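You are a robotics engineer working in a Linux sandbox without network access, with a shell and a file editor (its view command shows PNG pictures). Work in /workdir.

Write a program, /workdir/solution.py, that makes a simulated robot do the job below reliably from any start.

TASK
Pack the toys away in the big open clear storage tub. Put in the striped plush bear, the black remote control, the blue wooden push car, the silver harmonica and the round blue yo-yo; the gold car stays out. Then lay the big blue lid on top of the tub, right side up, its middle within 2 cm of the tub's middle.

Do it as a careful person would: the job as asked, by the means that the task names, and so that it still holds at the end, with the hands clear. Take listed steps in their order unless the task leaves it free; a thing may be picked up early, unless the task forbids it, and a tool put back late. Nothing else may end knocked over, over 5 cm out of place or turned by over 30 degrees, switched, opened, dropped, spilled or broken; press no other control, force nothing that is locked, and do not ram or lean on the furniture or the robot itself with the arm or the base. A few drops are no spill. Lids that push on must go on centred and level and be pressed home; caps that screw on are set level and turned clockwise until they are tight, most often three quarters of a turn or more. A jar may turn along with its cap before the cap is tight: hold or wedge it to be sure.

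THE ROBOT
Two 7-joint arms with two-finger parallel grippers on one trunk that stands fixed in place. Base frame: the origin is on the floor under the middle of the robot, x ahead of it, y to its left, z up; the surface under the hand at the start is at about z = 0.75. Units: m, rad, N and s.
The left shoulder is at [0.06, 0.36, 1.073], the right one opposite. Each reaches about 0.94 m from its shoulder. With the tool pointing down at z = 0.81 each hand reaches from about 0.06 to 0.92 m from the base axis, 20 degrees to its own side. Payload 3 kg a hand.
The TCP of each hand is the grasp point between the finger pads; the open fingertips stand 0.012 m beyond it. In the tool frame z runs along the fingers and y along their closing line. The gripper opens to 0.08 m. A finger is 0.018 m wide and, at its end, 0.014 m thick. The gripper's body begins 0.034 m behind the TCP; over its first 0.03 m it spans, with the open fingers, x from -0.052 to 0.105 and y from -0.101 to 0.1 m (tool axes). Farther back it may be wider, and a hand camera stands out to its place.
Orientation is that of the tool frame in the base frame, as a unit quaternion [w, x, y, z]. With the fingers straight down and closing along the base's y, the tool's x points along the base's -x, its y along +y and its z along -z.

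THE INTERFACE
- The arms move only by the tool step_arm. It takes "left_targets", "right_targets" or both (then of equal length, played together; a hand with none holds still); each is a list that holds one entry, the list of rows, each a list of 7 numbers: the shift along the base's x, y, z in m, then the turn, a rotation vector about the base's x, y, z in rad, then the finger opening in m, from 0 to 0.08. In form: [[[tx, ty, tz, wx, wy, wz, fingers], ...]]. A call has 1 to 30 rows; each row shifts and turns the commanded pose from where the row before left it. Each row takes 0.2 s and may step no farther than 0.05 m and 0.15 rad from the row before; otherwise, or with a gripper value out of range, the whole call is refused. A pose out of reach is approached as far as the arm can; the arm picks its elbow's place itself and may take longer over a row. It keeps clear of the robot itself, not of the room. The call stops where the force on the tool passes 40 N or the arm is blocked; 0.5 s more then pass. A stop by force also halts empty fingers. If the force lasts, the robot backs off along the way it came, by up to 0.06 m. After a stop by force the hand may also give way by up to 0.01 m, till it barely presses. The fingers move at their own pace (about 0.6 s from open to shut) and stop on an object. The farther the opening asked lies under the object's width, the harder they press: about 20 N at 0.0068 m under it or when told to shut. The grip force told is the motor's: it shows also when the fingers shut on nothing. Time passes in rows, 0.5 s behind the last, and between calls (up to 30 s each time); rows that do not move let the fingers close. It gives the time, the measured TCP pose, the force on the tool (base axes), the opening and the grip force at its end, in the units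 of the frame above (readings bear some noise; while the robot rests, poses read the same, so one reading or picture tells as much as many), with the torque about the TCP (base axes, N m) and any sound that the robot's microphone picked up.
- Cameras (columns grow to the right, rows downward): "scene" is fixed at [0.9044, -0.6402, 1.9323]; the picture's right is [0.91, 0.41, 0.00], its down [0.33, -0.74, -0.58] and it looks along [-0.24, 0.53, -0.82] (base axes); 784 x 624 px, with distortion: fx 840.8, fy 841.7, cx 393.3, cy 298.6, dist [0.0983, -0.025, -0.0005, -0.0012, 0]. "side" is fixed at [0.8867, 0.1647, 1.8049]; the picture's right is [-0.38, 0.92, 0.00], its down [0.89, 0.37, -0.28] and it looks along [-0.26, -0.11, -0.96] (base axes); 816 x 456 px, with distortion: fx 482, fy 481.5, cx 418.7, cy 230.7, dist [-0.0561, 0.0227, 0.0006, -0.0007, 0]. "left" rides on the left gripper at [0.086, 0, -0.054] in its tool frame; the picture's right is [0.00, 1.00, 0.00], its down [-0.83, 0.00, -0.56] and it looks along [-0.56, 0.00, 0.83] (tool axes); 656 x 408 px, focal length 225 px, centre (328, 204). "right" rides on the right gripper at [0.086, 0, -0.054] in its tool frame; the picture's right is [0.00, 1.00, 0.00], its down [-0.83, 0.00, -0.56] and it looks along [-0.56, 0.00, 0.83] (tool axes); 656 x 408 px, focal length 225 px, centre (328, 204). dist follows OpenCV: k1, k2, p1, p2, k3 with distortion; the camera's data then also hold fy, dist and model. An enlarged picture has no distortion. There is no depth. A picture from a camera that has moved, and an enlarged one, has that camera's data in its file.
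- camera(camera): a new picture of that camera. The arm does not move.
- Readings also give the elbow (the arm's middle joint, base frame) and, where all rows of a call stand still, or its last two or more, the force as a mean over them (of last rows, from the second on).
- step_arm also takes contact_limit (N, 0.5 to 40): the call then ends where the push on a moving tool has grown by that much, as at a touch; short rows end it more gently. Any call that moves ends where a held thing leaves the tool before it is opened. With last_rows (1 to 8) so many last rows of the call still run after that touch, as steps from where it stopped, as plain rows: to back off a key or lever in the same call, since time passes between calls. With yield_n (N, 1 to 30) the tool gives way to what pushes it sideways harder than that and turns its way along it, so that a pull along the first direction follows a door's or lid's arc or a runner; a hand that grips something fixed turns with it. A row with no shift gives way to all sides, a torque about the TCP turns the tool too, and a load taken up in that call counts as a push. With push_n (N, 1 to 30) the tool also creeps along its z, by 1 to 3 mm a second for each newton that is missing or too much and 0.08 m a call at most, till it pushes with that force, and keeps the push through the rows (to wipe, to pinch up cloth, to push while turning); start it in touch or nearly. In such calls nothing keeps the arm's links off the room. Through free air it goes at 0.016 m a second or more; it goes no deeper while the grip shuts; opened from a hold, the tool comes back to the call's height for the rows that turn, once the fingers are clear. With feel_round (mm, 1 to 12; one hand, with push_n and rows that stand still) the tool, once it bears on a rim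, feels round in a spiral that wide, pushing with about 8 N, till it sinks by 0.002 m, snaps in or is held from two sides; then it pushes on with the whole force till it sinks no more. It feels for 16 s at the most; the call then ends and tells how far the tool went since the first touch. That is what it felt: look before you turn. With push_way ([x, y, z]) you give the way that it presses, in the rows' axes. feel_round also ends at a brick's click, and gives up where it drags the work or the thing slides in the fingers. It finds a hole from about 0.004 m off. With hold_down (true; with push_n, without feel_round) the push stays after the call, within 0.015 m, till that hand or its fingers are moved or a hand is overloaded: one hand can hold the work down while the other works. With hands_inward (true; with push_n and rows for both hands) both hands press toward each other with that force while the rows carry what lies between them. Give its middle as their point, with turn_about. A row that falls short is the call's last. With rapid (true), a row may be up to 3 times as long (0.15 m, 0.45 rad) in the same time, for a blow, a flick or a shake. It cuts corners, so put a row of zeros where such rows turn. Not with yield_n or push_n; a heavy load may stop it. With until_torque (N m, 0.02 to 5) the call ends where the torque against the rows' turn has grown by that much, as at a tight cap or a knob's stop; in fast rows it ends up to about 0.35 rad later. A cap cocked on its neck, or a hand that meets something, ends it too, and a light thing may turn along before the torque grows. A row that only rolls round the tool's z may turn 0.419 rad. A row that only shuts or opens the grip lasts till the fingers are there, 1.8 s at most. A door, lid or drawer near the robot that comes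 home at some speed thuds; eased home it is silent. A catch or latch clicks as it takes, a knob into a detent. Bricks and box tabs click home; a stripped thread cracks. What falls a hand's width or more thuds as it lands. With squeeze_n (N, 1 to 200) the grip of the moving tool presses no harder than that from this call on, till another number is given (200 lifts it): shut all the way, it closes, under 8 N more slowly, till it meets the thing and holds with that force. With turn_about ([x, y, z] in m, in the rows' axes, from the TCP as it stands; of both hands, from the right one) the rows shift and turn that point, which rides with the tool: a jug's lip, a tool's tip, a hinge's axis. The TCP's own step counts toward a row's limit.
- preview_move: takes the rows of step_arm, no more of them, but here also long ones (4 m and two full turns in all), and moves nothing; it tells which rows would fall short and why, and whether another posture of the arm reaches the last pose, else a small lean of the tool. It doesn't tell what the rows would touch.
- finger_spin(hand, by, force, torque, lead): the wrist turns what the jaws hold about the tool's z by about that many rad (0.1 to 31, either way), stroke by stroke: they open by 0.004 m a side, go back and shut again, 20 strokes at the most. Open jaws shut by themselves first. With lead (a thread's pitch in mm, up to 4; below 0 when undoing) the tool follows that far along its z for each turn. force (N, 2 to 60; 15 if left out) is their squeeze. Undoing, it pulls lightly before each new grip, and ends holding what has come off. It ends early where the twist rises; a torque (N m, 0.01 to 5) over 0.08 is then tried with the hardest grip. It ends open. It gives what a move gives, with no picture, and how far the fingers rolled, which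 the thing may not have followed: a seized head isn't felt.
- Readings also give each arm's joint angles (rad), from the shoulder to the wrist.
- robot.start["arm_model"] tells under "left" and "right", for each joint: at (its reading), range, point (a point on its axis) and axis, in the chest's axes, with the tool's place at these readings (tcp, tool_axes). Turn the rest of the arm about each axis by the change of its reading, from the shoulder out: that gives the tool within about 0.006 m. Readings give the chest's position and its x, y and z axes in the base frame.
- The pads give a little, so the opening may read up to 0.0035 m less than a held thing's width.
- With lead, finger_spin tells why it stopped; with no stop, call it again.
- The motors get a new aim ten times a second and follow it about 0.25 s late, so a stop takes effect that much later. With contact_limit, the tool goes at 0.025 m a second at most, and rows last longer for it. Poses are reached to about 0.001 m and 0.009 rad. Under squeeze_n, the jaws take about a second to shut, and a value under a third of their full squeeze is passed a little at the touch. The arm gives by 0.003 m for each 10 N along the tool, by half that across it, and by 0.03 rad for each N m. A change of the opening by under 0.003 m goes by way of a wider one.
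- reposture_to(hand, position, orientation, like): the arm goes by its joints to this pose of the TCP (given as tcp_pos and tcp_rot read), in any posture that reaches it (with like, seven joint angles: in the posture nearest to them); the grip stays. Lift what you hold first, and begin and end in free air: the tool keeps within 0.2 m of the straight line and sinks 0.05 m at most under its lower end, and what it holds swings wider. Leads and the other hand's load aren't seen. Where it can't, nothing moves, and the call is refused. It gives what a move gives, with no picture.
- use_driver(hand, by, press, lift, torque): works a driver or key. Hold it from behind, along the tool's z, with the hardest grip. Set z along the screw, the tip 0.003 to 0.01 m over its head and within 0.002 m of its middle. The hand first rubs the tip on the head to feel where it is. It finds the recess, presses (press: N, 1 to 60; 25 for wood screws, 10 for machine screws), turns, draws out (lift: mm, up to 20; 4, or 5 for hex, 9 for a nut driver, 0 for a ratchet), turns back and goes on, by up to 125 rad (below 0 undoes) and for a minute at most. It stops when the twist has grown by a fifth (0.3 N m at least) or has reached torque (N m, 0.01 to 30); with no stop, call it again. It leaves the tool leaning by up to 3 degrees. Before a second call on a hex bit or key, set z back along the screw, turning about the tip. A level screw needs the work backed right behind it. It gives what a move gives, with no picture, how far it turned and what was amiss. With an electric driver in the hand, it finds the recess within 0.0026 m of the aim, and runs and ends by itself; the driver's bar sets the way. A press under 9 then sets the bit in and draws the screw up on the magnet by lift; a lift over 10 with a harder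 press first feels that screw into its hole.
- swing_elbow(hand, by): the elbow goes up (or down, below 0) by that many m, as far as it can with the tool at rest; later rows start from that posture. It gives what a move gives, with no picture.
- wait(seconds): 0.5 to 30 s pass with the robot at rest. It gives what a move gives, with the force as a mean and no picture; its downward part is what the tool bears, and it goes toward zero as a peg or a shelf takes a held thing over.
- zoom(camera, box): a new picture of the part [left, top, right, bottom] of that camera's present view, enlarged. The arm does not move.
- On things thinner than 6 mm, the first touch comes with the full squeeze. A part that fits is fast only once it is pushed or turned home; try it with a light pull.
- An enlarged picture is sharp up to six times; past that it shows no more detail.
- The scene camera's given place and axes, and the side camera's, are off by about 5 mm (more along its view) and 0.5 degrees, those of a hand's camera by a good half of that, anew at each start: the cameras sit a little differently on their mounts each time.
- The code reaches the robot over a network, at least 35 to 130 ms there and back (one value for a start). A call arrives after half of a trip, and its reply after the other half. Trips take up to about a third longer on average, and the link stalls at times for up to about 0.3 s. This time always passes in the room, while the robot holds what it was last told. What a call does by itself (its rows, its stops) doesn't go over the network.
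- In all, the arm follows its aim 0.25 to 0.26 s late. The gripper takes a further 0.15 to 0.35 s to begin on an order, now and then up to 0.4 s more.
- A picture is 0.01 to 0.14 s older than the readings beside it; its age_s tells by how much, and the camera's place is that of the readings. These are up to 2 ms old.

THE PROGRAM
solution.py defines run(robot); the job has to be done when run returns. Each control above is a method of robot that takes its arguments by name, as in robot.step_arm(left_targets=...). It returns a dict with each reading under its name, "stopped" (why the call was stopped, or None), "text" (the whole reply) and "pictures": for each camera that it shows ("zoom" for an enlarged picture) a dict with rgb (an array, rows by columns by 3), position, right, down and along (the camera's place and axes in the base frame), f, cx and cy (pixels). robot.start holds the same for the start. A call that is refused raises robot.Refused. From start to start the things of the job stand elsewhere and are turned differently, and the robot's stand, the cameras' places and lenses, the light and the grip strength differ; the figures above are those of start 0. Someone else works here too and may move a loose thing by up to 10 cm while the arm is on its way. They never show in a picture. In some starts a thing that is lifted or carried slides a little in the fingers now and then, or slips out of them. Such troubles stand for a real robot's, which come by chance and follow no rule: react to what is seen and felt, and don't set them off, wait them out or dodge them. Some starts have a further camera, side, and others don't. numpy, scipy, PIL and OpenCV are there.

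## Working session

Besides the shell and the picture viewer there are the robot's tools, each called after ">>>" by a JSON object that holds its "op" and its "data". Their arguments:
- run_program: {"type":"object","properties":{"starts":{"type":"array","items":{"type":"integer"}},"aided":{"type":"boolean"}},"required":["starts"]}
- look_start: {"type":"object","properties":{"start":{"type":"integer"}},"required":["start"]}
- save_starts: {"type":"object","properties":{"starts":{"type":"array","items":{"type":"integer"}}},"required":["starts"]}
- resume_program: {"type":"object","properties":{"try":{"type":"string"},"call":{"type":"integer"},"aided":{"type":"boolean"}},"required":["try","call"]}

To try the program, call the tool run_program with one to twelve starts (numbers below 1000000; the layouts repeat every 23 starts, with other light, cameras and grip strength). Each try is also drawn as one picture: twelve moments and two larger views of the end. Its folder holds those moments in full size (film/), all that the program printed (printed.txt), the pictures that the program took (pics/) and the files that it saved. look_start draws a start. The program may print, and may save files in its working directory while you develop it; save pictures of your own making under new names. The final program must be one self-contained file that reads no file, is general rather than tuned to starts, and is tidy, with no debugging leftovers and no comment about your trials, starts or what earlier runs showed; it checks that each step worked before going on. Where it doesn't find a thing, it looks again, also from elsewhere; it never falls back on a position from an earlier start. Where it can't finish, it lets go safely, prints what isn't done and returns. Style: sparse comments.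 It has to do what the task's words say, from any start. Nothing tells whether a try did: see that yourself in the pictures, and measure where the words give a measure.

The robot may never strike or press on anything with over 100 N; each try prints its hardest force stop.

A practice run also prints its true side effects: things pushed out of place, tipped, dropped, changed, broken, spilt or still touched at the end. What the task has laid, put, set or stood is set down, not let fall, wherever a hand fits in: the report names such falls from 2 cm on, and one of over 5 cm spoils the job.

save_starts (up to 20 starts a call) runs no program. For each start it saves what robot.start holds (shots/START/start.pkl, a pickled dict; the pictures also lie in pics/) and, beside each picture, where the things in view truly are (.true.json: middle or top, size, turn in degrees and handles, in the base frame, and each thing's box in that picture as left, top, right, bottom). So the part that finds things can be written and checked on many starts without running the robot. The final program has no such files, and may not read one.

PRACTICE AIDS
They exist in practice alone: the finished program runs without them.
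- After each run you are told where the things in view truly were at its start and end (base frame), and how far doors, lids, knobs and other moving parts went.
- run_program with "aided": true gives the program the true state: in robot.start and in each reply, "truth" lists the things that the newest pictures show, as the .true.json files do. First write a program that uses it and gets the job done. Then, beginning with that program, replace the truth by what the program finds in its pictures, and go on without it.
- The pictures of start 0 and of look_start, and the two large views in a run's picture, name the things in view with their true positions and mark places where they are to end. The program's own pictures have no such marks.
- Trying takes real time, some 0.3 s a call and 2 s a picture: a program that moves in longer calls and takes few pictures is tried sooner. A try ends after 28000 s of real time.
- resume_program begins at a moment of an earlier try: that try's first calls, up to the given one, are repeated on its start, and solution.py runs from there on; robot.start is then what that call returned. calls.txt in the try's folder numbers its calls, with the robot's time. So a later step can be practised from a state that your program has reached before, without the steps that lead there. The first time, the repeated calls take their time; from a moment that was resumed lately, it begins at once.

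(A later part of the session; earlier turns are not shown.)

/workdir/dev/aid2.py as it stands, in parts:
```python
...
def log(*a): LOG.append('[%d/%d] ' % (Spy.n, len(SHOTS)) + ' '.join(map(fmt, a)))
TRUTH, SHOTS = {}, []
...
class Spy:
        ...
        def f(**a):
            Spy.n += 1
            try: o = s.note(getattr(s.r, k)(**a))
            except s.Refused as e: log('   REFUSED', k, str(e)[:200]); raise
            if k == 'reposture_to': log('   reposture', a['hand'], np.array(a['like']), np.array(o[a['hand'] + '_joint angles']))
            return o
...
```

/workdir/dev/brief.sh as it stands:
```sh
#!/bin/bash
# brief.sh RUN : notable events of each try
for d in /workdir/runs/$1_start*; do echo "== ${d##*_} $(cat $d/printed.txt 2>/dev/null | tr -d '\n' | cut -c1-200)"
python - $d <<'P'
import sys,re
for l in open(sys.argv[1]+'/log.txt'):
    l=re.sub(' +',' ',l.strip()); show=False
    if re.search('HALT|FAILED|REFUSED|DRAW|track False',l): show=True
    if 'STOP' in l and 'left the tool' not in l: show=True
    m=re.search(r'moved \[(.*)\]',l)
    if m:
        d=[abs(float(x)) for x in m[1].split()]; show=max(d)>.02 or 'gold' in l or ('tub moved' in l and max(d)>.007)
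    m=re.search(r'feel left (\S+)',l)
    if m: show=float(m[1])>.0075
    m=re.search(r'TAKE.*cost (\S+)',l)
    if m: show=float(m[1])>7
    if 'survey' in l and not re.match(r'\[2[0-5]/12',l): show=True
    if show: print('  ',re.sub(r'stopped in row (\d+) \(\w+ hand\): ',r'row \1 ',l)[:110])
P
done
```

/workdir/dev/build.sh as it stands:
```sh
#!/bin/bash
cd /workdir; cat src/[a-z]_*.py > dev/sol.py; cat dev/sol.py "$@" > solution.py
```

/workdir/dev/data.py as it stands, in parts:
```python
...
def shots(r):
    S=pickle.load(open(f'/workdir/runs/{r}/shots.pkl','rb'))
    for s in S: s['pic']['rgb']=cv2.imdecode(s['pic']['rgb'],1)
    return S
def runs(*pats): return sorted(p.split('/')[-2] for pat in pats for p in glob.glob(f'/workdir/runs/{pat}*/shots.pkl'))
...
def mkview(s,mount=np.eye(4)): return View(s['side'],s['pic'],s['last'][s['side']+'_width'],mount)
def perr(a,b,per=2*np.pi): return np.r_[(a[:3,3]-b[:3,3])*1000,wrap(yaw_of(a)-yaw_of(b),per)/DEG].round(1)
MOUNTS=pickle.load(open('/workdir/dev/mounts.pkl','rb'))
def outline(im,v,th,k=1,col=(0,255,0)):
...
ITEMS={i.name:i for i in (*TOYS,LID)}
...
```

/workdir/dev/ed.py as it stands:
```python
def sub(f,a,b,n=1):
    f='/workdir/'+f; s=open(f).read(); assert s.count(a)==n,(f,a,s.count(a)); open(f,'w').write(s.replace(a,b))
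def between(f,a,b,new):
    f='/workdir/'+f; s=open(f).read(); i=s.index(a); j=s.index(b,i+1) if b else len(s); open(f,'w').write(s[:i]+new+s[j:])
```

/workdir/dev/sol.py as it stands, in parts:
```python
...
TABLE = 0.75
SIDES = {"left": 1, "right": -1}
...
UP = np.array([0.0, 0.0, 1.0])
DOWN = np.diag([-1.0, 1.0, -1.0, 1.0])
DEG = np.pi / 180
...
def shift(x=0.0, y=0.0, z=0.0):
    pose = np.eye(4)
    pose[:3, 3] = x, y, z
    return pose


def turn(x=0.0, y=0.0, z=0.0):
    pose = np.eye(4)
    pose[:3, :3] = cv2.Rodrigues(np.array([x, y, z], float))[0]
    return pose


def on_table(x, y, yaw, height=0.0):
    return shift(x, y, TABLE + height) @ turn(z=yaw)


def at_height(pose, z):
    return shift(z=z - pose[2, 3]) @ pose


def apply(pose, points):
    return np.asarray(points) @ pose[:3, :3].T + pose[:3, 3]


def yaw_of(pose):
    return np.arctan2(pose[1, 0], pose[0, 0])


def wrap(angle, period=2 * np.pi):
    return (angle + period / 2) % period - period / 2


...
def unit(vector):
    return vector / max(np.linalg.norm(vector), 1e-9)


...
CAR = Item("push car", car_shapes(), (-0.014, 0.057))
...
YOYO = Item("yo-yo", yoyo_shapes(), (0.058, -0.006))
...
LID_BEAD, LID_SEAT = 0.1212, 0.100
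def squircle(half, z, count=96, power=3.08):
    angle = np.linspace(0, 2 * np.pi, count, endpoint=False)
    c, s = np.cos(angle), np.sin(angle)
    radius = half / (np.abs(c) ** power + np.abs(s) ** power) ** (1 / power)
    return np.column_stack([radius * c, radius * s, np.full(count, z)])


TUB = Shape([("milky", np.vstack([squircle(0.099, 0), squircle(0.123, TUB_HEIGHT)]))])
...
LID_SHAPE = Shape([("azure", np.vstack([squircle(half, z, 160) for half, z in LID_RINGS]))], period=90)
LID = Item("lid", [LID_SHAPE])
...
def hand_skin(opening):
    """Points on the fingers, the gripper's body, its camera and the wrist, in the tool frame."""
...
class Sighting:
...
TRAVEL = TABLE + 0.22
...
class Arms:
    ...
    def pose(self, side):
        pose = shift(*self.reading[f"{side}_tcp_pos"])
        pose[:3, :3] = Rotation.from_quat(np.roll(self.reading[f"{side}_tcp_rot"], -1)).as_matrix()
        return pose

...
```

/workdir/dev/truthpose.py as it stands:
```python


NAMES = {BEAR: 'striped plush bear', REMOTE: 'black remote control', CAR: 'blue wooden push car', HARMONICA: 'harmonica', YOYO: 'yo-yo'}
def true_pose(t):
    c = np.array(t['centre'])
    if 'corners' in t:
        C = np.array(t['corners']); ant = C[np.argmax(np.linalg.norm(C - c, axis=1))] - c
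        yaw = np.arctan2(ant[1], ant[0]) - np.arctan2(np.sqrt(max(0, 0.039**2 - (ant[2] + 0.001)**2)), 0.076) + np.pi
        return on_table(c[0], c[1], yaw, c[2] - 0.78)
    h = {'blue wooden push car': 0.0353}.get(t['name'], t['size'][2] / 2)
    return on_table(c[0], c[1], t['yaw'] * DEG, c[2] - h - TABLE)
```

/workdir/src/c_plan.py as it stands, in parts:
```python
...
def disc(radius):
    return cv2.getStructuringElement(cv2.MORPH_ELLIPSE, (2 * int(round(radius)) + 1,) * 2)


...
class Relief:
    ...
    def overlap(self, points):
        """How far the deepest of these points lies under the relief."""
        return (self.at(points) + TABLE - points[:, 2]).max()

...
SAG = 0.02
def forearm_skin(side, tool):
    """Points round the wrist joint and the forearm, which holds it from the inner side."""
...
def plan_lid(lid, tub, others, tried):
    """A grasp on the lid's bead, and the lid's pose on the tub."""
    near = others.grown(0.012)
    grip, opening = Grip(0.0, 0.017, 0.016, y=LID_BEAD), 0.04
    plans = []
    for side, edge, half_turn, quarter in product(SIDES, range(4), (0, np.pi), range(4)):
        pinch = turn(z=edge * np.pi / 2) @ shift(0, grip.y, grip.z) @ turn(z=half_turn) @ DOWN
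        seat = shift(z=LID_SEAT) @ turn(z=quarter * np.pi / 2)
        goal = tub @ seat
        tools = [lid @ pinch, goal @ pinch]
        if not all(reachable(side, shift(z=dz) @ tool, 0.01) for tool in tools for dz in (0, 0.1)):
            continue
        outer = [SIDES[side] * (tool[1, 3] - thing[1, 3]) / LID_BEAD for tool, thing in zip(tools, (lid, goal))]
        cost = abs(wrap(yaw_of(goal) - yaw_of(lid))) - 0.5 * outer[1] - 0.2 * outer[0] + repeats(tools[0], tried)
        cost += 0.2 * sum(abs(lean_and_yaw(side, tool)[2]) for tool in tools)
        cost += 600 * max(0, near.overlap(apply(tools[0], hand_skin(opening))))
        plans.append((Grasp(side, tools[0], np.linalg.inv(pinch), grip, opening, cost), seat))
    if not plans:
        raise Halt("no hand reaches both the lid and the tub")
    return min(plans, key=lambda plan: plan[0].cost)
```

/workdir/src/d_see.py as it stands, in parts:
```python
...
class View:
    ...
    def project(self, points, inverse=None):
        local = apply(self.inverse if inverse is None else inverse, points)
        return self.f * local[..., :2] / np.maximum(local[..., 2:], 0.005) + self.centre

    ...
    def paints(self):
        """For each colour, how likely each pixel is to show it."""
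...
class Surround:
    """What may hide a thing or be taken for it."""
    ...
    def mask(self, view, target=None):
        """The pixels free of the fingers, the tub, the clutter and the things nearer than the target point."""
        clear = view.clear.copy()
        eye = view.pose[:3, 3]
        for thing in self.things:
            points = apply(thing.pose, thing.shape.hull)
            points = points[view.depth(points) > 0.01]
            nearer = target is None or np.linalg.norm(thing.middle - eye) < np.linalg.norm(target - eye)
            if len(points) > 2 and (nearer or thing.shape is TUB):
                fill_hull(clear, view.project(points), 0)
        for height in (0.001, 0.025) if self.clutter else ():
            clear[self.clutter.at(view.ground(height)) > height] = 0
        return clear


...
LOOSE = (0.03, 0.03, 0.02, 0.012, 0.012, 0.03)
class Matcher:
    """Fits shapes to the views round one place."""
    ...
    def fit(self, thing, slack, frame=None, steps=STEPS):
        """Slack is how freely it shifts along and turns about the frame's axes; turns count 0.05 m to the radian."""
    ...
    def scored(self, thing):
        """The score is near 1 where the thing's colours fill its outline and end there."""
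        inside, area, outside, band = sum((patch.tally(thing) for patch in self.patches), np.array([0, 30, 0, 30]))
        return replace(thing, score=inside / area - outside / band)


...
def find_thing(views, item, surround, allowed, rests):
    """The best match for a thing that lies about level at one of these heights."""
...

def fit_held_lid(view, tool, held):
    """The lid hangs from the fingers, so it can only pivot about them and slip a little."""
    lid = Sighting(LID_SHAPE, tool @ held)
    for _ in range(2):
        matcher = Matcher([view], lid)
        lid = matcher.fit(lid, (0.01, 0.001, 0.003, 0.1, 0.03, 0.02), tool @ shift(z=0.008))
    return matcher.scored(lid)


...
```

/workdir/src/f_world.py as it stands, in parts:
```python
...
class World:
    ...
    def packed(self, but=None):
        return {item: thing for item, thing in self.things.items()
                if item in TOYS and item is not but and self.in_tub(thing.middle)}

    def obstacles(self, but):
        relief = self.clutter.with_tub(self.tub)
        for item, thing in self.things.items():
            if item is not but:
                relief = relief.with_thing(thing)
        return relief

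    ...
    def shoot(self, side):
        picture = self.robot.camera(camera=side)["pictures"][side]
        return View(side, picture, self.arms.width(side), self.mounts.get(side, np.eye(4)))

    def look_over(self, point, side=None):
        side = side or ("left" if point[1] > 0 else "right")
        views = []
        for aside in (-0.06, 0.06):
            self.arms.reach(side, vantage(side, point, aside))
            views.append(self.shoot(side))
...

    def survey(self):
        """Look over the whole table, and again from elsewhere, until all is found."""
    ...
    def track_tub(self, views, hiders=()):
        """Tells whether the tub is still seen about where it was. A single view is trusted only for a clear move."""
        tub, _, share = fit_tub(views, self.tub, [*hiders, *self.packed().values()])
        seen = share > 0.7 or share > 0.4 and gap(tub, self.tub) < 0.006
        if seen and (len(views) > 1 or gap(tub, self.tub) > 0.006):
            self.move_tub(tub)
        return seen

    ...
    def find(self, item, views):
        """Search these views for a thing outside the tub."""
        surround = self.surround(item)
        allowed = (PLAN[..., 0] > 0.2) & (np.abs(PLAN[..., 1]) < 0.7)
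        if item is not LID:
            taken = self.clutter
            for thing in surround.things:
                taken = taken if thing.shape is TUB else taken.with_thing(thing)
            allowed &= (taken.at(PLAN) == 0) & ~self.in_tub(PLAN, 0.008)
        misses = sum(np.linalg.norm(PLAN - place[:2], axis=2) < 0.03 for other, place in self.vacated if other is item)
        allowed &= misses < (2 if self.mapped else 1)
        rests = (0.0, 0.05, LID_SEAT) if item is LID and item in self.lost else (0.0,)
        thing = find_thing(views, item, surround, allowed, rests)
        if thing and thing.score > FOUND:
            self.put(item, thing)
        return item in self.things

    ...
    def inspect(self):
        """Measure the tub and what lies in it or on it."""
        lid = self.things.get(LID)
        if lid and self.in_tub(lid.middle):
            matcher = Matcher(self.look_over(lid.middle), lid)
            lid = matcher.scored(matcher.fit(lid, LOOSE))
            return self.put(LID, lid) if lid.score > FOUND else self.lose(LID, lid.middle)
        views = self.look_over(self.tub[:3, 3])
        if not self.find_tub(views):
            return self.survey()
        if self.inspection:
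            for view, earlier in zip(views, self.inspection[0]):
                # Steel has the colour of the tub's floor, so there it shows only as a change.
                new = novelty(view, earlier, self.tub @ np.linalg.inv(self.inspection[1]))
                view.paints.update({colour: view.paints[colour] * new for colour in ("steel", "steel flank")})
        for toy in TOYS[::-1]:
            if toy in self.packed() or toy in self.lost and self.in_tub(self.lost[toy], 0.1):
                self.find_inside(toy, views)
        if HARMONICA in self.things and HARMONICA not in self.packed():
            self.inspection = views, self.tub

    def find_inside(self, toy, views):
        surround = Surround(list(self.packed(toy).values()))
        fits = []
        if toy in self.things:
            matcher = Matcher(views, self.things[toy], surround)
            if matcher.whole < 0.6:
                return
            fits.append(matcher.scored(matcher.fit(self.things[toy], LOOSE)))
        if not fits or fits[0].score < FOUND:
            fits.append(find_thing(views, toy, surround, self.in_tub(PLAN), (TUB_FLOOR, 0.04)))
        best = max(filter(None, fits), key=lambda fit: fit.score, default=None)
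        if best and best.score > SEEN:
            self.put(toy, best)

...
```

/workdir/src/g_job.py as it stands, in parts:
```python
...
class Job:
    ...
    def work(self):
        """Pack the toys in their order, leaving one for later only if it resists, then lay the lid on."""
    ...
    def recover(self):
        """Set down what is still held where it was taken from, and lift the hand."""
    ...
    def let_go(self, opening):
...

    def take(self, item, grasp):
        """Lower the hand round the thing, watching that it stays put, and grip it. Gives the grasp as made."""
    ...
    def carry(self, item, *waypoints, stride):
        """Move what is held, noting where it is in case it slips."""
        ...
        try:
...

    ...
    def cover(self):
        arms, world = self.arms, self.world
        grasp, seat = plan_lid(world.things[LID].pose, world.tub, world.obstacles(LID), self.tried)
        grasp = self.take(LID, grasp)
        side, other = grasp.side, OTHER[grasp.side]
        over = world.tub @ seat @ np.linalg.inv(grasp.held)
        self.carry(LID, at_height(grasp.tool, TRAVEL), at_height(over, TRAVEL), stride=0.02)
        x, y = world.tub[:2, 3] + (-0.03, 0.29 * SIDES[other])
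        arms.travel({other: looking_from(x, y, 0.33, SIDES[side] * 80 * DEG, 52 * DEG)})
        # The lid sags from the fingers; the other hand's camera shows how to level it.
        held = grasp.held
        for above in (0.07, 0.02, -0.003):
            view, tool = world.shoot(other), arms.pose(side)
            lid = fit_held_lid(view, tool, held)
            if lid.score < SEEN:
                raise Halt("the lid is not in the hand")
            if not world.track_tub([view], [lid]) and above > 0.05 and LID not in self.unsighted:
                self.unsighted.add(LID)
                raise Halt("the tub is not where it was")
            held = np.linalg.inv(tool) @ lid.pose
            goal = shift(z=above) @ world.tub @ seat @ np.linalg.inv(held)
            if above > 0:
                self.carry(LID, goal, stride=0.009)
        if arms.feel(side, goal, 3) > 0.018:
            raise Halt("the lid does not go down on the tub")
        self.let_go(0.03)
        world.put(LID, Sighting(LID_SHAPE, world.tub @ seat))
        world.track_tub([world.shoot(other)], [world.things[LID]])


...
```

```bash
cd /workdir && dev/brief.sh 020
```

```text
== start109 
   [59/21] t 128 black remote control moved [-0.032 -0.086 0.001] tilt 0
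   [65/23] HALT the remote control is not where it was
   [125/37] TAKE harmonica right cost 18.729 grip (0.034 0.000 2) lean [ 1. -30.]
   [135/39] DRAW [-0.134 -0.136 0. ] 0.045
   [206/55] HALT row 4 the held thing left the tool; the commanded pose is now the measured o
== start122 
   [57/21] HALT row 12 the held thing left the tool; the commanded pose is now the measured
   [73/26] HALT the remote control lies otherwise
   [82/29] t 194 black remote control moved [-0.023 0.059 -0.002] tilt 90
   [88/31] HALT the remote control is not where it was
   [100/36] HALT the remote control lies otherwise
   [159/51] DRAW [-0.056 0.244 0. ] 0.041
   [195/62] DRAW [-0.064 0.083 0. ] 0.002
   [214/68] HALT row 7 the held thing left the tool; the commanded pose is now the measured o
   [251/79] HALT row 10 the held thing left the tool; the commanded pose is now the measured
   [286/88] track False tub e[0 0] y0
   [290/89] track False tub e[1 1] y0
== start131 
   [78/26] HALT row 10 the held thing left the tool; the commanded pose is now the measured
   [136/40] TAKE yo-yo left cost 9.918 grip (0.016 0.000 6.500) lean [-13. -31.]
   [143/42] DRAW [-0.138 -0.14 0. ] 0.039
   [182/49] t 435 yo-yo moved [ 0.011 0.002 -0.024] tilt 0
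   [197/53] HALT row 6 the held thing left the tool; the commanded pose is now the measured o
== start132 
   [92/29] TAKE harmonica right cost 21.266 grip (0.034 0.000 2) lean [ 1. -30.]
   [102/31] DRAW [-0.045 -0.086 0. ] 0.002
== start137 
   [53/20] t 128 black remote control moved [ 0.029 -0.033 -0.001] tilt 0
   [53/20] feel left 0.021
   [53/20] HALT the fingers do not get round the remote control
   [97/31] HALT row 9 the held thing left the tool; the commanded pose is now the measured o
   [140/42] HALT row 10 the held thing left the tool; the commanded pose is now the measured
   [186/52] TAKE yo-yo right cost 20.054 grip (0.006 0.000 2) lean [ -8. -46.]
   [196/54] DRAW [-0.16 -0.097 0. ] 0.056
   [263/69] track False tub e[-1 -1] y-0
== start154 Stopped, because the lid is not where it was. Not in place: lid
   [51/20] t 118 black remote control moved [-0.028 0.042 0.001] tilt 0
   [57/22] HALT the remote control is not where it was
   [98/33] HALT row 9 the held thing left the tool; the commanded pose is now the measured o
   [146/44] HALT row 8 the held thing left the tool; the commanded pose is now the measured
   [169/50] HALT row 10 the held thing left the tool; the commanded pose is now the measured
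   [203/59] TAKE yo-yo left cost 16.998 grip (0.013 0.000 3.600) lean [-10. -37.]
   [210/61] DRAW [-0.138 -0.141 0. ] 0.066
   [211/61] t 484 yo-yo moved [-0.125 -0.182 0. ] tilt 0
   [212/61] HALT row 3 the held thing left the tool; the commanded pose is now the measured o
   [260/72] HALT row 7 the held thing left the tool; the commanded pose is now the measured o
   [281/78] HALT the lid is not gripped
   [303/84] HALT the lid is not gripped
   [324/89] HALT the lid is not where it was
   [340/94] HALT the lid lies otherwise
   [347/97] HALT the lid lies otherwise
   [358/100] HALT the lid is not where it was
   [376/107] HALT the lid lies otherwise
   [384/110] HALT the lid lies otherwise
   [392/113] HALT the lid is not where it was
   [403/118] HALT the lid is not where it was
```

```bash
cd /workdir; sed 's/  */ /g' runs/020_start154/log.txt | grep -v -E "repost|inspect" | awk -F'[][/]' '$2>=200 && $2<=215 || $2>=250 && $2<=310' | cut -c1-130
```

```text
[203/59] TAKE yo-yo left cost 16.998 grip (0.013 0.000 3.600) lean [-10. -37.]
[206/60] recheck yo-y e[1 0 0] y0 t0/0 s0.90 drift 0.005
[208/60] t 475 striped plush bear moved [-0.002 0.007 0. ] tilt None
[208/60] t 475 clear storage tub moved [-0.003 0.006 0. ] tilt 0
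[208/60] t 475 black remote control moved [-0.002 0.005 0. ] tilt 0
[208/60] t 475 harmonica moved [-0.002 0.005 0. ] tilt 2
[209/61] recheck yo-y e[1 0 0] y0 t0/0 s0.81 drift 0.006
[210/61] width 0.053
[210/61] DRAW [-0.138 -0.141 0. ] 0.066
[211/61] t 484 yo-yo moved [-0.125 -0.182 0. ] tilt 0
[212/61] STOP stopped in row 3 (left hand): the held thing left the tool; the commanded pose is now the measured one
[212/61] HALT stopped in row 3 (left hand): the held thing left the tool; the commanded pose is now the measured o
[252/70] TAKE lid left cost -0.054 grip (0.000 0.000 0.000) lean [ 0. -0.]
[254/71] recheck lid e[-1 1 0] y-1 t0/0 s0.94 drift 0.004
[257/72] recheck lid e[-2 1 0] y-1 t0/0 s0.95 drift 0.001
[258/72] width 0.015
[260/72] STOP stopped in row 7 (left hand): the held thing left the tool; the commanded pose is now the measured one
[260/72] HALT stopped in row 7 (left hand): the held thing left the tool; the commanded pose is now the measured o
[268/74] find lid e[ 3 24 -8] y18 t0/27 s0.76
[272/76] TAKE lid right cost 0.248 grip (0.000 0.000 0.000) lean [ 0. -0.]
[277/77] recheck lid e[-3 22 -8] y19 t0/27 s0.50 drift 0.009
[280/78] recheck lid e[-7 21 -8] y22 t0/27 s0.75 drift 0.011
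[281/78] HALT the lid is not gripped
[292/80] find lid e[-1 29 -8] y10 t0/27 s0.73
[296/82] TAKE lid right cost 0.136 grip (0.000 0.000 0.000) lean [ 0. -0.]
[299/83] recheck lid e[-7 23 -8] y14 t0/27 s0.51 drift 0.019
[301/83] feel left 0.003
[302/84] recheck lid e[-10 22 -8] y18 t0/27 s0.80 drift 0.012
[303/84] HALT the lid is not gripped
```

View /workdir/runs/020_start154/film.png

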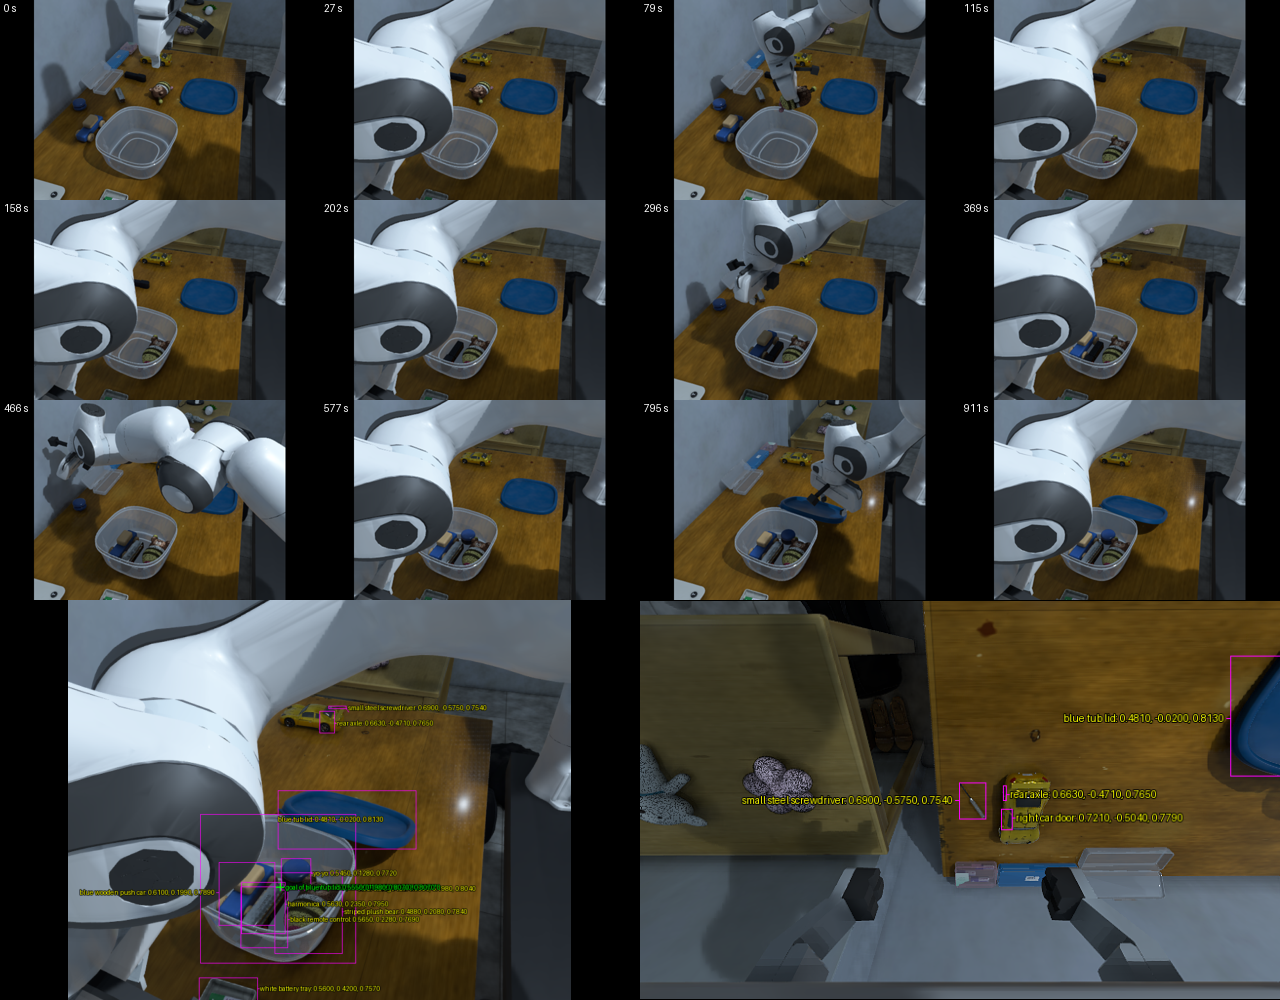

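```bash
cd /workdir && python - <<'E'
import sys; sys.path.insert(0,'/workdir/dev')
from ed import *
D='src/d_see.py'
sub(D,'(nearer or thing.shape is TUB)','(nearer or thing.shape in (TUB, LID_SHAPE))')
sub(D,'''def fit_held_lid(''','''def lid_outline(view, clear):
    """The directions in a picture in which the lid's edge is in plain view, and how far out it lies in each."""
    blob = cv2.morphologyEx((view.paints["azure"] * clear > 0.5).astype(np.uint8), cv2.MORPH_OPEN, disc(2))
    contours = cv2.findContours(blob, cv2.RETR_EXTERNAL, cv2.CHAIN_APPROX_SIMPLE)[0]
    edge = max(contours, key=cv2.contourArea, default=np.zeros((1, 1, 2), int))[:, 0]
    ways = squircle(1, 0, 120, 2)[:, :2]
    tips = edge[(edge @ ways.T).argmax(0)]
    plain = cv2.erode(clear, disc(4), borderValue=0)[tips[:, 1], tips[:, 0]] > 0.5
    return ways[plain], (tips * ways).sum(1)[plain]


def fit_leaning_lid(views, lid, hiders):
    """The lid's pose at any tilt, from its outline in several views."""
    outlines = [lid_outline(view, Surround(hiders).mask(view)) for view in views]

    def pose_at(state):
        return shift(*lid.pose[:3, 3] + 0.1 * state[:3]) @ turn(*state[3:5]) @ turn(z=state[5])

    def errors(state):
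        points = apply(pose_at(state), LID_SHAPE.skin)
        return np.hstack([state[:5]] + [(view.project(points) @ ways.T).max(0) - reach
                                        for view, (ways, reach) in zip(views, outlines)])

    starts = [(0, 0, 0, *tilt, yaw) for tilt in product((-0.3, 0.3), repeat=2) for yaw in (0, np.pi / 4)]
    fits = [least_squares(errors, start, loss="soft_l1", max_nfev=40) for start in starts]
    return Sighting(LID_SHAPE, pose_at(least_squares(errors, min(fits, key=lambda fit: fit.cost).x, loss="cauchy").x))


def fit_held_lid(''')
E
dev/build.sh dev/truthpose.py dev/aid2.py
cat > /tmp/d12.py <<'E'
import sys; sys.path.insert(0,'/workdir/dev')
from data import *
def e(f,tr): return np.r_[(f.middle-tr['centre'])*1000,wrap(yaw_of(f.pose)-tr['yaw']*DEG,np.pi/2)/DEG,f.tilt/DEG,tr['tilt']].round(1)
for r in runs(*sys.argv[1:]):
    S=shots(r); M=S[-1]['mounts']; i=0
    while i<len(S)-1:
        s=S[i]; tr=s['truth']['blue tub lid']
        if s['tag'].endswith('refresh/look_over') and 'lid' in s['lost'] or s['tag'].endswith('inspect/look_over') and tr['centre'][2]>.84:
            V=[mkview(x,M[x['side']]) for x in S[i:i+2]]; H=[Sighting(ITEMS[n].shapes[k],p) for n,(k,p) in s['things'].items() if n in ('push car','yo-yo')]
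            t=time.time(); f=fit_leaning_lid(V,Sighting(LID_SHAPE,on_table(tr['centre'][0]+.02,tr['centre'][1]-.02,0,.05)),H)
            print(r,i,e(f,tr),'s %.2f'%Matcher(V,f).scored(f).score,[len(lid_outline(v,Surround(H).mask(v))[0]) for v in V],'%.1fs'%(time.time()-t)); i+=1
        i+=1
E
python /tmp/d12.py 020
```

```text
020_start109 55 [ 0.2 -0.8 -0.5 -0.3  0.3  0. ] s 0.97 [112, 120] 0.3s
020_start109 65 [ 1.  -0.4  0.5 -0.3  0.3  0. ] s 0.95 [119, 106] 0.3s
020_start122 79 [ 1.4  0.1 -2.  -0.4  0.2  0. ] s 0.96 [120, 120] 0.3s
020_start122 89 [ 0.6  0.5 -0.3  0.2  0.4  0. ] s 0.97 [117, 104] 0.3s
020_start131 53 [ 0.4  0.5 -1.3 -0.6  0.2  0. ] s 0.96 [113, 120] 0.3s
020_start131 63 [ 1.1  0.3 -0.6 -0.5  0.6  0. ] s 0.97 [115, 104] 0.2s
020_start132 52 [0.7 0.2 0.2 0.1 0.1 0. ] s 0.96 [118, 111] 0.3s
020_start137 69 [ 1.2  0.2 -0.2 -0.4  0.3  0. ] s 0.96 [117, 113] 0.3s
020_start154 72 [ 3.1  2.5  1.3  0.2 26.3 27. ] s 0.91 [117, 99] 0.3s
020_start154 78 [ 1.5  0.5  0.5 -1.  27.  27. ] s 0.91 [116, 114] 0.3s
020_start154 84 [ 1.1  1.  -0.3  0.1 26.5 27. ] s 0.92 [117, 113] 0.3s
020_start154 89 [ 1.1  1.  -0.1 -1.  26.5 27. ] s 0.91 [116, 107] 0.4s
020_start154 100 [ 1.1  0.8 -0.3  0.3 26.4 27. ] s 0.91 [111, 108] 0.3s
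020_start154 113 [ 0.6  0.5  0.  -1.5 25.6 25. ] s 0.90 [118, 116] 0.3s
020_start154 118 [ 0.9  0.6  0.4 -1.6 25.7 25. ] s 0.91 [117, 107] 0.4s
```

```bash
cd /workdir && python - <<'E'
import sys; sys.path.insert(0,'/workdir/dev')
from ed import *
D='src/d_see.py'; W='src/f_world.py'; P='src/c_plan.py'; J='src/g_job.py'
sub(D,'''def fit_leaning_lid(views, lid, hiders):
    """The lid's pose at any tilt, from its outline in several views."""
''','''def fit_lid(views, lid, hiders):
    """The lid's pose at any tilt, from its outline in several views."""
    views = [patch.view for patch in Matcher(views, lid).patches]
''')
sub(D,'''    return Sighting(LID_SHAPE, pose_at(least_squares(errors, min(fits, key=lambda fit: fit.cost).x, loss="cauchy").x))
''','''    lid = Sighting(LID_SHAPE, pose_at(least_squares(errors, min(fits, key=lambda fit: fit.cost).x, loss="cauchy").x))
    return Matcher(views, lid).scored(lid)
''')
sub(W,'''        rests = (0.0, 0.05, LID_SEAT) if item is LID and item in self.lost else (0.0,)
        thing = find_thing(views, item, surround, allowed, rests)
''','''        may_lean = item is LID and item in self.lost
        thing = find_thing(views, item, surround, allowed, (0.0, 0.05, LID_SEAT) if may_lean else (0.0,))
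        if thing and may_lean:
            lid = fit_lid(views, thing, self.blue_toys())
            if lid.score > thing.score - 0.02 and (lid.tilt > 2 * DEG or max(lid.top, thing.top) > TABLE + 0.02):
                thing = lid
''')
sub(W,'''            matcher = Matcher(self.look_over(lid.middle), lid)
            lid = matcher.scored(matcher.fit(lid, LOOSE))
''','''            lid = fit_lid(self.look_over(lid.middle), lid, self.blue_toys())
''')
sub(W,'''    def obstacles(self''','''    def blue_toys(self):
        return [self.things[toy] for toy in (CAR, YOYO) if toy in self.things]

    def over_tub(self, but=None):
        """What may hide the tub or a toy in it."""
        lid = self.things.get(LID)
        return list(self.packed(but).values()) + ([lid] if lid and lid.top > TABLE + 0.05 else [])

    def obstacles(self''')
sub(W,'[*hiders, *self.packed().values()]','[*hiders, *self.over_tub()]')
sub(W,'Surround(list(self.packed(toy).values()))','Surround(self.over_tub(toy))')
sub(J,'world.track_tub([world.shoot(other)], [world.things[LID]])','world.track_tub([world.shoot(other)])')
sub(P,'''    for side, edge, half_turn, quarter in product(SIDES, range(4), (0, np.pi), range(4)):
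        pinch = turn(z=edge * np.pi / 2) @ shift(0, grip.y, grip.z) @ turn(z=half_turn) @ DOWN
''','''    for side, edge, half_turn, quarter, pitch in product(SIDES, range(4), (0, np.pi), range(4), (0, 0.2, -0.2, 0.4, -0.4)):
        pinch = turn(z=edge * np.pi / 2) @ shift(0, grip.y, grip.z + 0.006 * abs(pitch)) @ turn(z=half_turn) @ turn(y=pitch) @ DOWN
''')
sub(P,'''        cost += 600 * max(0, near.overlap(apply(tools[0], hand_skin(opening))))
''','''        cost += 5 * abs(pitch) + 20 * (1 + tools[0][2, 2])
        cost += 600 * max(0, near.overlap(apply(tools[0], hand_skin(opening))), near.overlap(forearm_skin(side, tools[0])) + SAG)
''')
sub(J,'''        grasp, seat = plan_lid(world.things[LID].pose, world.tub, world.obstacles(LID), self.tried)
''','''        lying = world.things[LID].pose
        grasp, seat = plan_lid(lying, world.tub, world.obstacles(LID), self.tried)
''')
sub(J,'''        over = world.tub @ seat @ np.linalg.inv(grasp.held)
        self.carry(LID, at_height(grasp.tool, TRAVEL), at_height(over, TRAVEL), stride=0.02)
''','''        level, over = (pose @ np.linalg.inv(grasp.held) for pose in (on_table(*lying[:2, 3], yaw_of(lying)), world.tub @ seat))
        self.carry(LID, *(at_height(tool, TRAVEL) for tool in (grasp.tool, level, over)), stride=0.02)
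''')
E
cat > dev/e10.py <<'E'


def _run(robot):
    job = Job(robot); w, arms = job.world, job.arms
    undone = job.undone; job.undone = lambda: [i for i in undone() if i is LID]
    w.survey(); rng = np.random.default_rng(int(w.tub[0, 3] * 1e6)); home = w.things[LID].pose
    for d in rng.permutation([.07, .12, .16, .21]):
        grasp, seat = plan_lid(w.things[LID].pose, w.tub, w.obstacles(LID), [])
        try:
            grasp = job.take(LID, grasp)
            over = shift(*d * unit((home - w.tub)[:2, 3])) @ w.tub @ seat @ turn(z=rng.uniform(-.3, .3)) @ np.linalg.inv(grasp.held)
            job.carry(LID, at_height(grasp.tool, TRAVEL), at_height(over, TRAVEL), stride=0.02)
            job.let_go(.05)
        except Halt: job.recover()
        w.shoot(grasp.side); t = TRUTH['blue tub lid']; log('DROPPED', d, np.array(t['centre']), t['tilt'])
        job.tries.clear(); job.tried.clear()
        try: job.work()
        except GiveUp: log('GAVE UP'); return
        t = TRUTH['blue tub lid']; log('RESULT', np.array(t['centre']) - TRUTH['clear storage tub']['centre'], t['tilt'], job.tries[LID])
E
dev/build.sh dev/truthpose.py dev/aid2.py dev/e10.py
```

```text
(no output)
```

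>>> {"op": "run_program", "data": {"starts": [16,22,8], "aided": true}}

```text
start 16: the program ran to its end; ended at 363 s after 180 calls; force stops 0; side effects: none; picture: runs/021_start16/film.png
truly, at the start (base frame, m): striped plush bear middle [0.587, -0.162, 0.78]; clear storage tub middle [0.556, 0.192, 0.804], turned 172.0 degrees; blue wooden push car middle [0.773, 0.149, 0.785], turned 87.0 degrees; black remote control middle [0.756, -0.26, 0.765], turned -6.0 degrees; yo-yo middle [0.896, 0.031, 0.768], turned 78.0 degrees; harmonica middle [0.768, -0.097, 0.76], turned 129.0 degrees; blue tub lid middle [0.37, -0.23, 0.757], turned -90.0 degrees; battery middle [0.56, 0.385, 0.761], turned 3.0 degrees; battery middle [0.56, 0.42, 0.761], turned 0.0 degrees; white battery tray middle [0.56, 0.42, 0.757], turned -90.0 degrees; battery middle [0.56, 0.455, 0.761], turned -3.0 degrees; orange forward key middle [0.722, -0.272, 0.767], slid to -0.0 (shut 0.0, open 0.002); black reverse key middle [0.753, -0.274, 0.766], slid to -0.0 (shut 0.0, open 0.002); front push car wheels middle [0.775, 0.187, 0.766], turned to 0.0 degrees (shut 0.0, open 360.0); kitchen scale tare button middle [0.729, 0.42, 0.769], slid to -0.0 (shut 0.0, open 0.002); left car door middle [0.72, -0.437, 0.779], turned to 0.0 degrees (shut 0.0, open 60.0)
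truly, at the end (base frame, m): striped plush bear middle [0.589, -0.167, 0.78]; clear storage tub middle [0.552, 0.191, 0.804], turned 172.0 degrees; blue wooden push car middle [0.773, 0.149, 0.785], turned 87.0 degrees; black remote control middle [0.756, -0.26, 0.765], turned -6.0 degrees; yo-yo middle [0.896, 0.031, 0.768], turned 78.0 degrees; harmonica middle [0.768, -0.097, 0.76], turned 129.0 degrees; blue tub lid middle [0.552, 0.191, 0.857], turned -97.0 degrees; front push car wheels middle [0.775, 0.187, 0.766], turned to 0.0 degrees (shut 0.0, open 360.0); battery middle [0.56, 0.385, 0.761], turned 3.0 degrees; rear push car wheels middle [0.771, 0.111, 0.766], turned to 0.0 degrees (shut 0.0, open 360.0); battery middle [0.56, 0.42, 0.761], turned 0.0 degrees; kitchen scale tare button middle [0.729, 0.42, 0.769], slid to -0.0 (shut 0.0, open 0.002); white battery tray middle [0.56, 0.42, 0.757], turned -90.0 degrees; battery middle [0.56, 0.455, 0.761], turned -3.0 degrees; rear axle middle [0.663, -0.471, 0.765], turned to -0.0 degrees (shut 0.0, open 360.0); right car door middle [0.721, -0.504, 0.779], turned to 0.0 degrees (shut 0.0, open 60.0)
truly, parts that move: orange forward key slides from 0 (shut) to 2 (open) mm: -0 at the start, -0 to -0 on the way, -0 at the end; black reverse key slides from 0 (shut) to 2 (open) mm: -0 at the start, -0 to -0 on the way, -0 at the end; front push car wheels turns from 0 (shut) to 360 (open) degrees: 0 at the start, 0 to 0 on the way, 0 at the end; kitchen scale tare button slides from 0 (shut) to 2 (open) mm: -0 at the start, -0 to -0 on the way, -0 at the end; left car door turns from 0 (shut) to 60 (open) degrees: 0 at the start, 0 to 0 on the way, 0 at the end; rear axle turns from 0 (shut) to 360 (open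) degrees: -0 at the start, -0 to -0 on the way, -0 at the end; rear push car wheels turns from 0 (shut) to 360 (open) degrees: 0 at the start, 0 to 0 on the way, 0 at the end; clear pencil case lid turns from 0 (shut) to 110 (open) degrees: 134.7 at the start, 134.7 to 134.7 on the way, 134.7 at the end

start 22: the program ran to its end; ended at 493 s after 243 calls; force stops 0; side effects: none; picture: runs/021_start22/film.png
truly, at the start (base frame, m): striped plush bear middle [0.543, -0.238, 0.78]; clear storage tub middle [0.482, 0.014, 0.804], turned -86.0 degrees; blue wooden push car middle [0.639, 0.301, 0.785], turned 84.0 degrees; black remote control middle [0.703, -0.382, 0.765], turned -25.0 degrees; yo-yo middle [0.918, -0.113, 0.768], turned 62.0 degrees; harmonica middle [0.772, -0.024, 0.76], turned -100.0 degrees; blue tub lid middle [0.317, -0.29, 0.757], turned -90.0 degrees; rear push car wheels middle [0.635, 0.263, 0.766], turned to 0.0 degrees (shut 0.0, open 360.0); battery middle [0.56, 0.285, 0.761], turned 3.0 degrees; battery middle [0.56, 0.32, 0.761], turned 0.0 degrees; white battery tray middle [0.56, 0.32, 0.757], turned -90.0 degrees; front push car wheels middle [0.643, 0.339, 0.766], turned to 0.0 degrees (shut 0.0, open 360.0); battery middle [0.56, 0.355, 0.761], turned -3.0 degrees; orange forward key middle [0.667, -0.383, 0.767], slid to -0.0 (shut 0.0, open 0.002); kitchen scale tare button middle [0.729, 0.32, 0.769], slid to -0.0 (shut 0.0, open 0.002); black reverse key middle [0.696, -0.394, 0.766], slid to -0.0 (shut 0.0, open 0.002)
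truly, at the end (base frame, m): striped plush bear middle [0.538, -0.236, 0.78]; clear storage tub middle [0.483, 0.003, 0.804], turned -87.0 degrees; blue wooden push car middle [0.639, 0.301, 0.785], turned 84.0 degrees; black remote control middle [0.703, -0.382, 0.765], turned -25.0 degrees; yo-yo middle [0.918, -0.113, 0.768], turned 62.0 degrees; harmonica middle [0.772, -0.024, 0.76], turned -100.0 degrees; blue tub lid middle [0.483, 0.003, 0.857], turned -86.0 degrees; rear axle middle [0.61, -0.532, 0.765], turned to -0.0 degrees (shut 0.0, open 360.0); right car door middle [0.668, -0.564, 0.779], turned to 0.0 degrees (shut 0.0, open 60.0); gold toy car middle [0.662, -0.531, 0.781], turned -89.0 degrees; left car door middle [0.667, -0.497, 0.779], turned to 0.0 degrees (shut 0.0, open 60.0); small steel screwdriver middle [0.638, -0.635, 0.754], turned -149.0 degrees; rear push car wheels middle [0.635, 0.263, 0.766], turned to 0.0 degrees (shut 0.0, open 360.0); right front wheel middle [0.716, -0.567, 0.765], turned to 0.0 degrees (shut 0.0, open 360.0); battery middle [0.56, 0.285, 0.761], turned 3.0 degrees; left front wheel middle [0.714, -0.494, 0.765], turned to 0.0 degrees (shut 0.0, open 360.0)
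truly, parts that move: rear push car wheels turns from 0 (shut) to 360 (open) degrees: 0 at the start, 0 to 0 on the way, 0 at the end; front push car wheels turns from 0 (shut) to 360 (open) degrees: 0 at the start, 0 to 0 on the way, 0 at the end; orange forward key slides from 0 (shut) to 2 (open) mm: -0 at the start, -0 to -0 on the way, -0 at the end; kitchen scale tare button slides from 0 (shut) to 2 (open) mm: -0 at the start, -0 to -0 on the way, -0 at the end; black reverse key slides from 0 (shut) to 2 (open) mm: -0 at the start, -0 to -0 on the way, -0 at the end; surface spray bottle trigger turns from 0 (shut) to 20 (open) degrees: -0 at the start, -0 to -0 on the way, -0 at the end; left car door turns from 0 (shut) to 60 (open) degrees: 0 at the start, 0 to 0 on the way, 0 at the end; rear axle turns from 0 (shut) to 360 (open) degrees: -0 at the start, -0 to -0 on the way, -0 at the end

start 8: the program ran to its end; ended at 903 s after 459 calls; force stops 0; side effects: toy tub was pushed out of place; blue tub lid was let fall 5 cm into its place; picture: runs/021_start8/film.png
truly, at the start (base frame, m): striped plush bear middle [0.591, -0.215, 0.78]; clear storage tub middle [0.49, 0.226, 0.804], turned -90.0 degrees; blue wooden push car middle [0.847, 0.36, 0.785], turned -32.0 degrees; black remote control middle [0.758, -0.196, 0.765], turned 4.0 degrees; yo-yo middle [0.862, 0.082, 0.768], turned 140.0 degrees; harmonica middle [0.678, 0.052, 0.76], turned 108.0 degrees; blue tub lid middle [0.37, -0.094, 0.757], turned -90.0 degrees; battery middle [0.56, 0.435, 0.761], turned 3.0 degrees; battery middle [0.56, 0.47, 0.761], turned 0.0 degrees; white battery tray middle [0.56, 0.47, 0.757], turned -90.0 degrees; rear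 axle middle [0.663, -0.336, 0.765], turned to -0.0 degrees (shut 0.0, open 360.0); left car door middle [0.72, -0.302, 0.779], turned to 0.0 degrees (shut 0.0, open 60.0); orange forward key middle [0.726, -0.214, 0.767], slid to -0.0 (shut 0.0, open 0.002); battery middle [0.56, 0.505, 0.761], turned -3.0 degrees; gold toy car middle [0.715, -0.335, 0.781], turned -89.0 degrees; black reverse key middle [0.757, -0.21, 0.766], slid to -0.0 (shut 0.0, open 0.002)
truly, at the end (base frame, m): striped plush bear middle [0.591, -0.215, 0.78]; clear storage tub middle [0.493, 0.034, 0.804], turned -94.0 degrees; blue wooden push car middle [0.847, 0.36, 0.785], turned -32.0 degrees; black remote control middle [0.758, -0.196, 0.765], turned 4.0 degrees; yo-yo middle [0.862, 0.082, 0.768], turned 140.0 degrees; harmonica middle [0.678, 0.052, 0.76], turned 108.0 degrees; blue tub lid middle [0.494, 0.033, 0.857], turned -94.0 degrees; orange forward key middle [0.726, -0.214, 0.767], slid to -0.0 (shut 0.0, open 0.002); black reverse key middle [0.757, -0.21, 0.766], slid to -0.0 (shut 0.0, open 0.002); small steel screwdriver middle [0.691, -0.44, 0.754], turned -149.0 degrees; right car door middle [0.721, -0.369, 0.779], turned to 0.0 degrees (shut 0.0, open 60.0); rear axle middle [0.663, -0.336, 0.765], turned to -0.0 degrees (shut 0.0, open 360.0); clear pencil case middle [0.867, -0.136, 0.76], turned -90.0 degrees; gold toy car middle [0.715, -0.335, 0.781], turned -89.0 degrees
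truly, parts that move: rear axle turns from 0 (shut) to 360 (open) degrees: -0 at the start, -0 to -0 on the way, -0 at the end; left car door turns from 0 (shut) to 60 (open) degrees: 0 at the start, 0 to 0 on the way, 0 at the end; orange forward key slides from 0 (shut) to 2 (open) mm: -0 at the start, -0 to -0 on the way, -0 at the end; black reverse key slides from 0 (shut) to 2 (open) mm: -0 at the start, -0 to -0 on the way, -0 at the end; right car door turns from 0 (shut) to 60 (open) degrees: 0 at the start, 0 to 0 on the way, 0 at the end; left front wheel turns from 0 (shut) to 360 (open) degrees: 0 at the start, 0 to 0 on the way, 0 at the end; clear pencil case lid turns from 0 (shut) to 110 (open) degrees: 134.7 at the start, 134.7 to 134.7 on the way, 134.7 at the end; kitchen scale tare button slides from 0 (shut) to 2 (open) mm: -0 at the start, -0 to -0 on the way, -0 at the end
```

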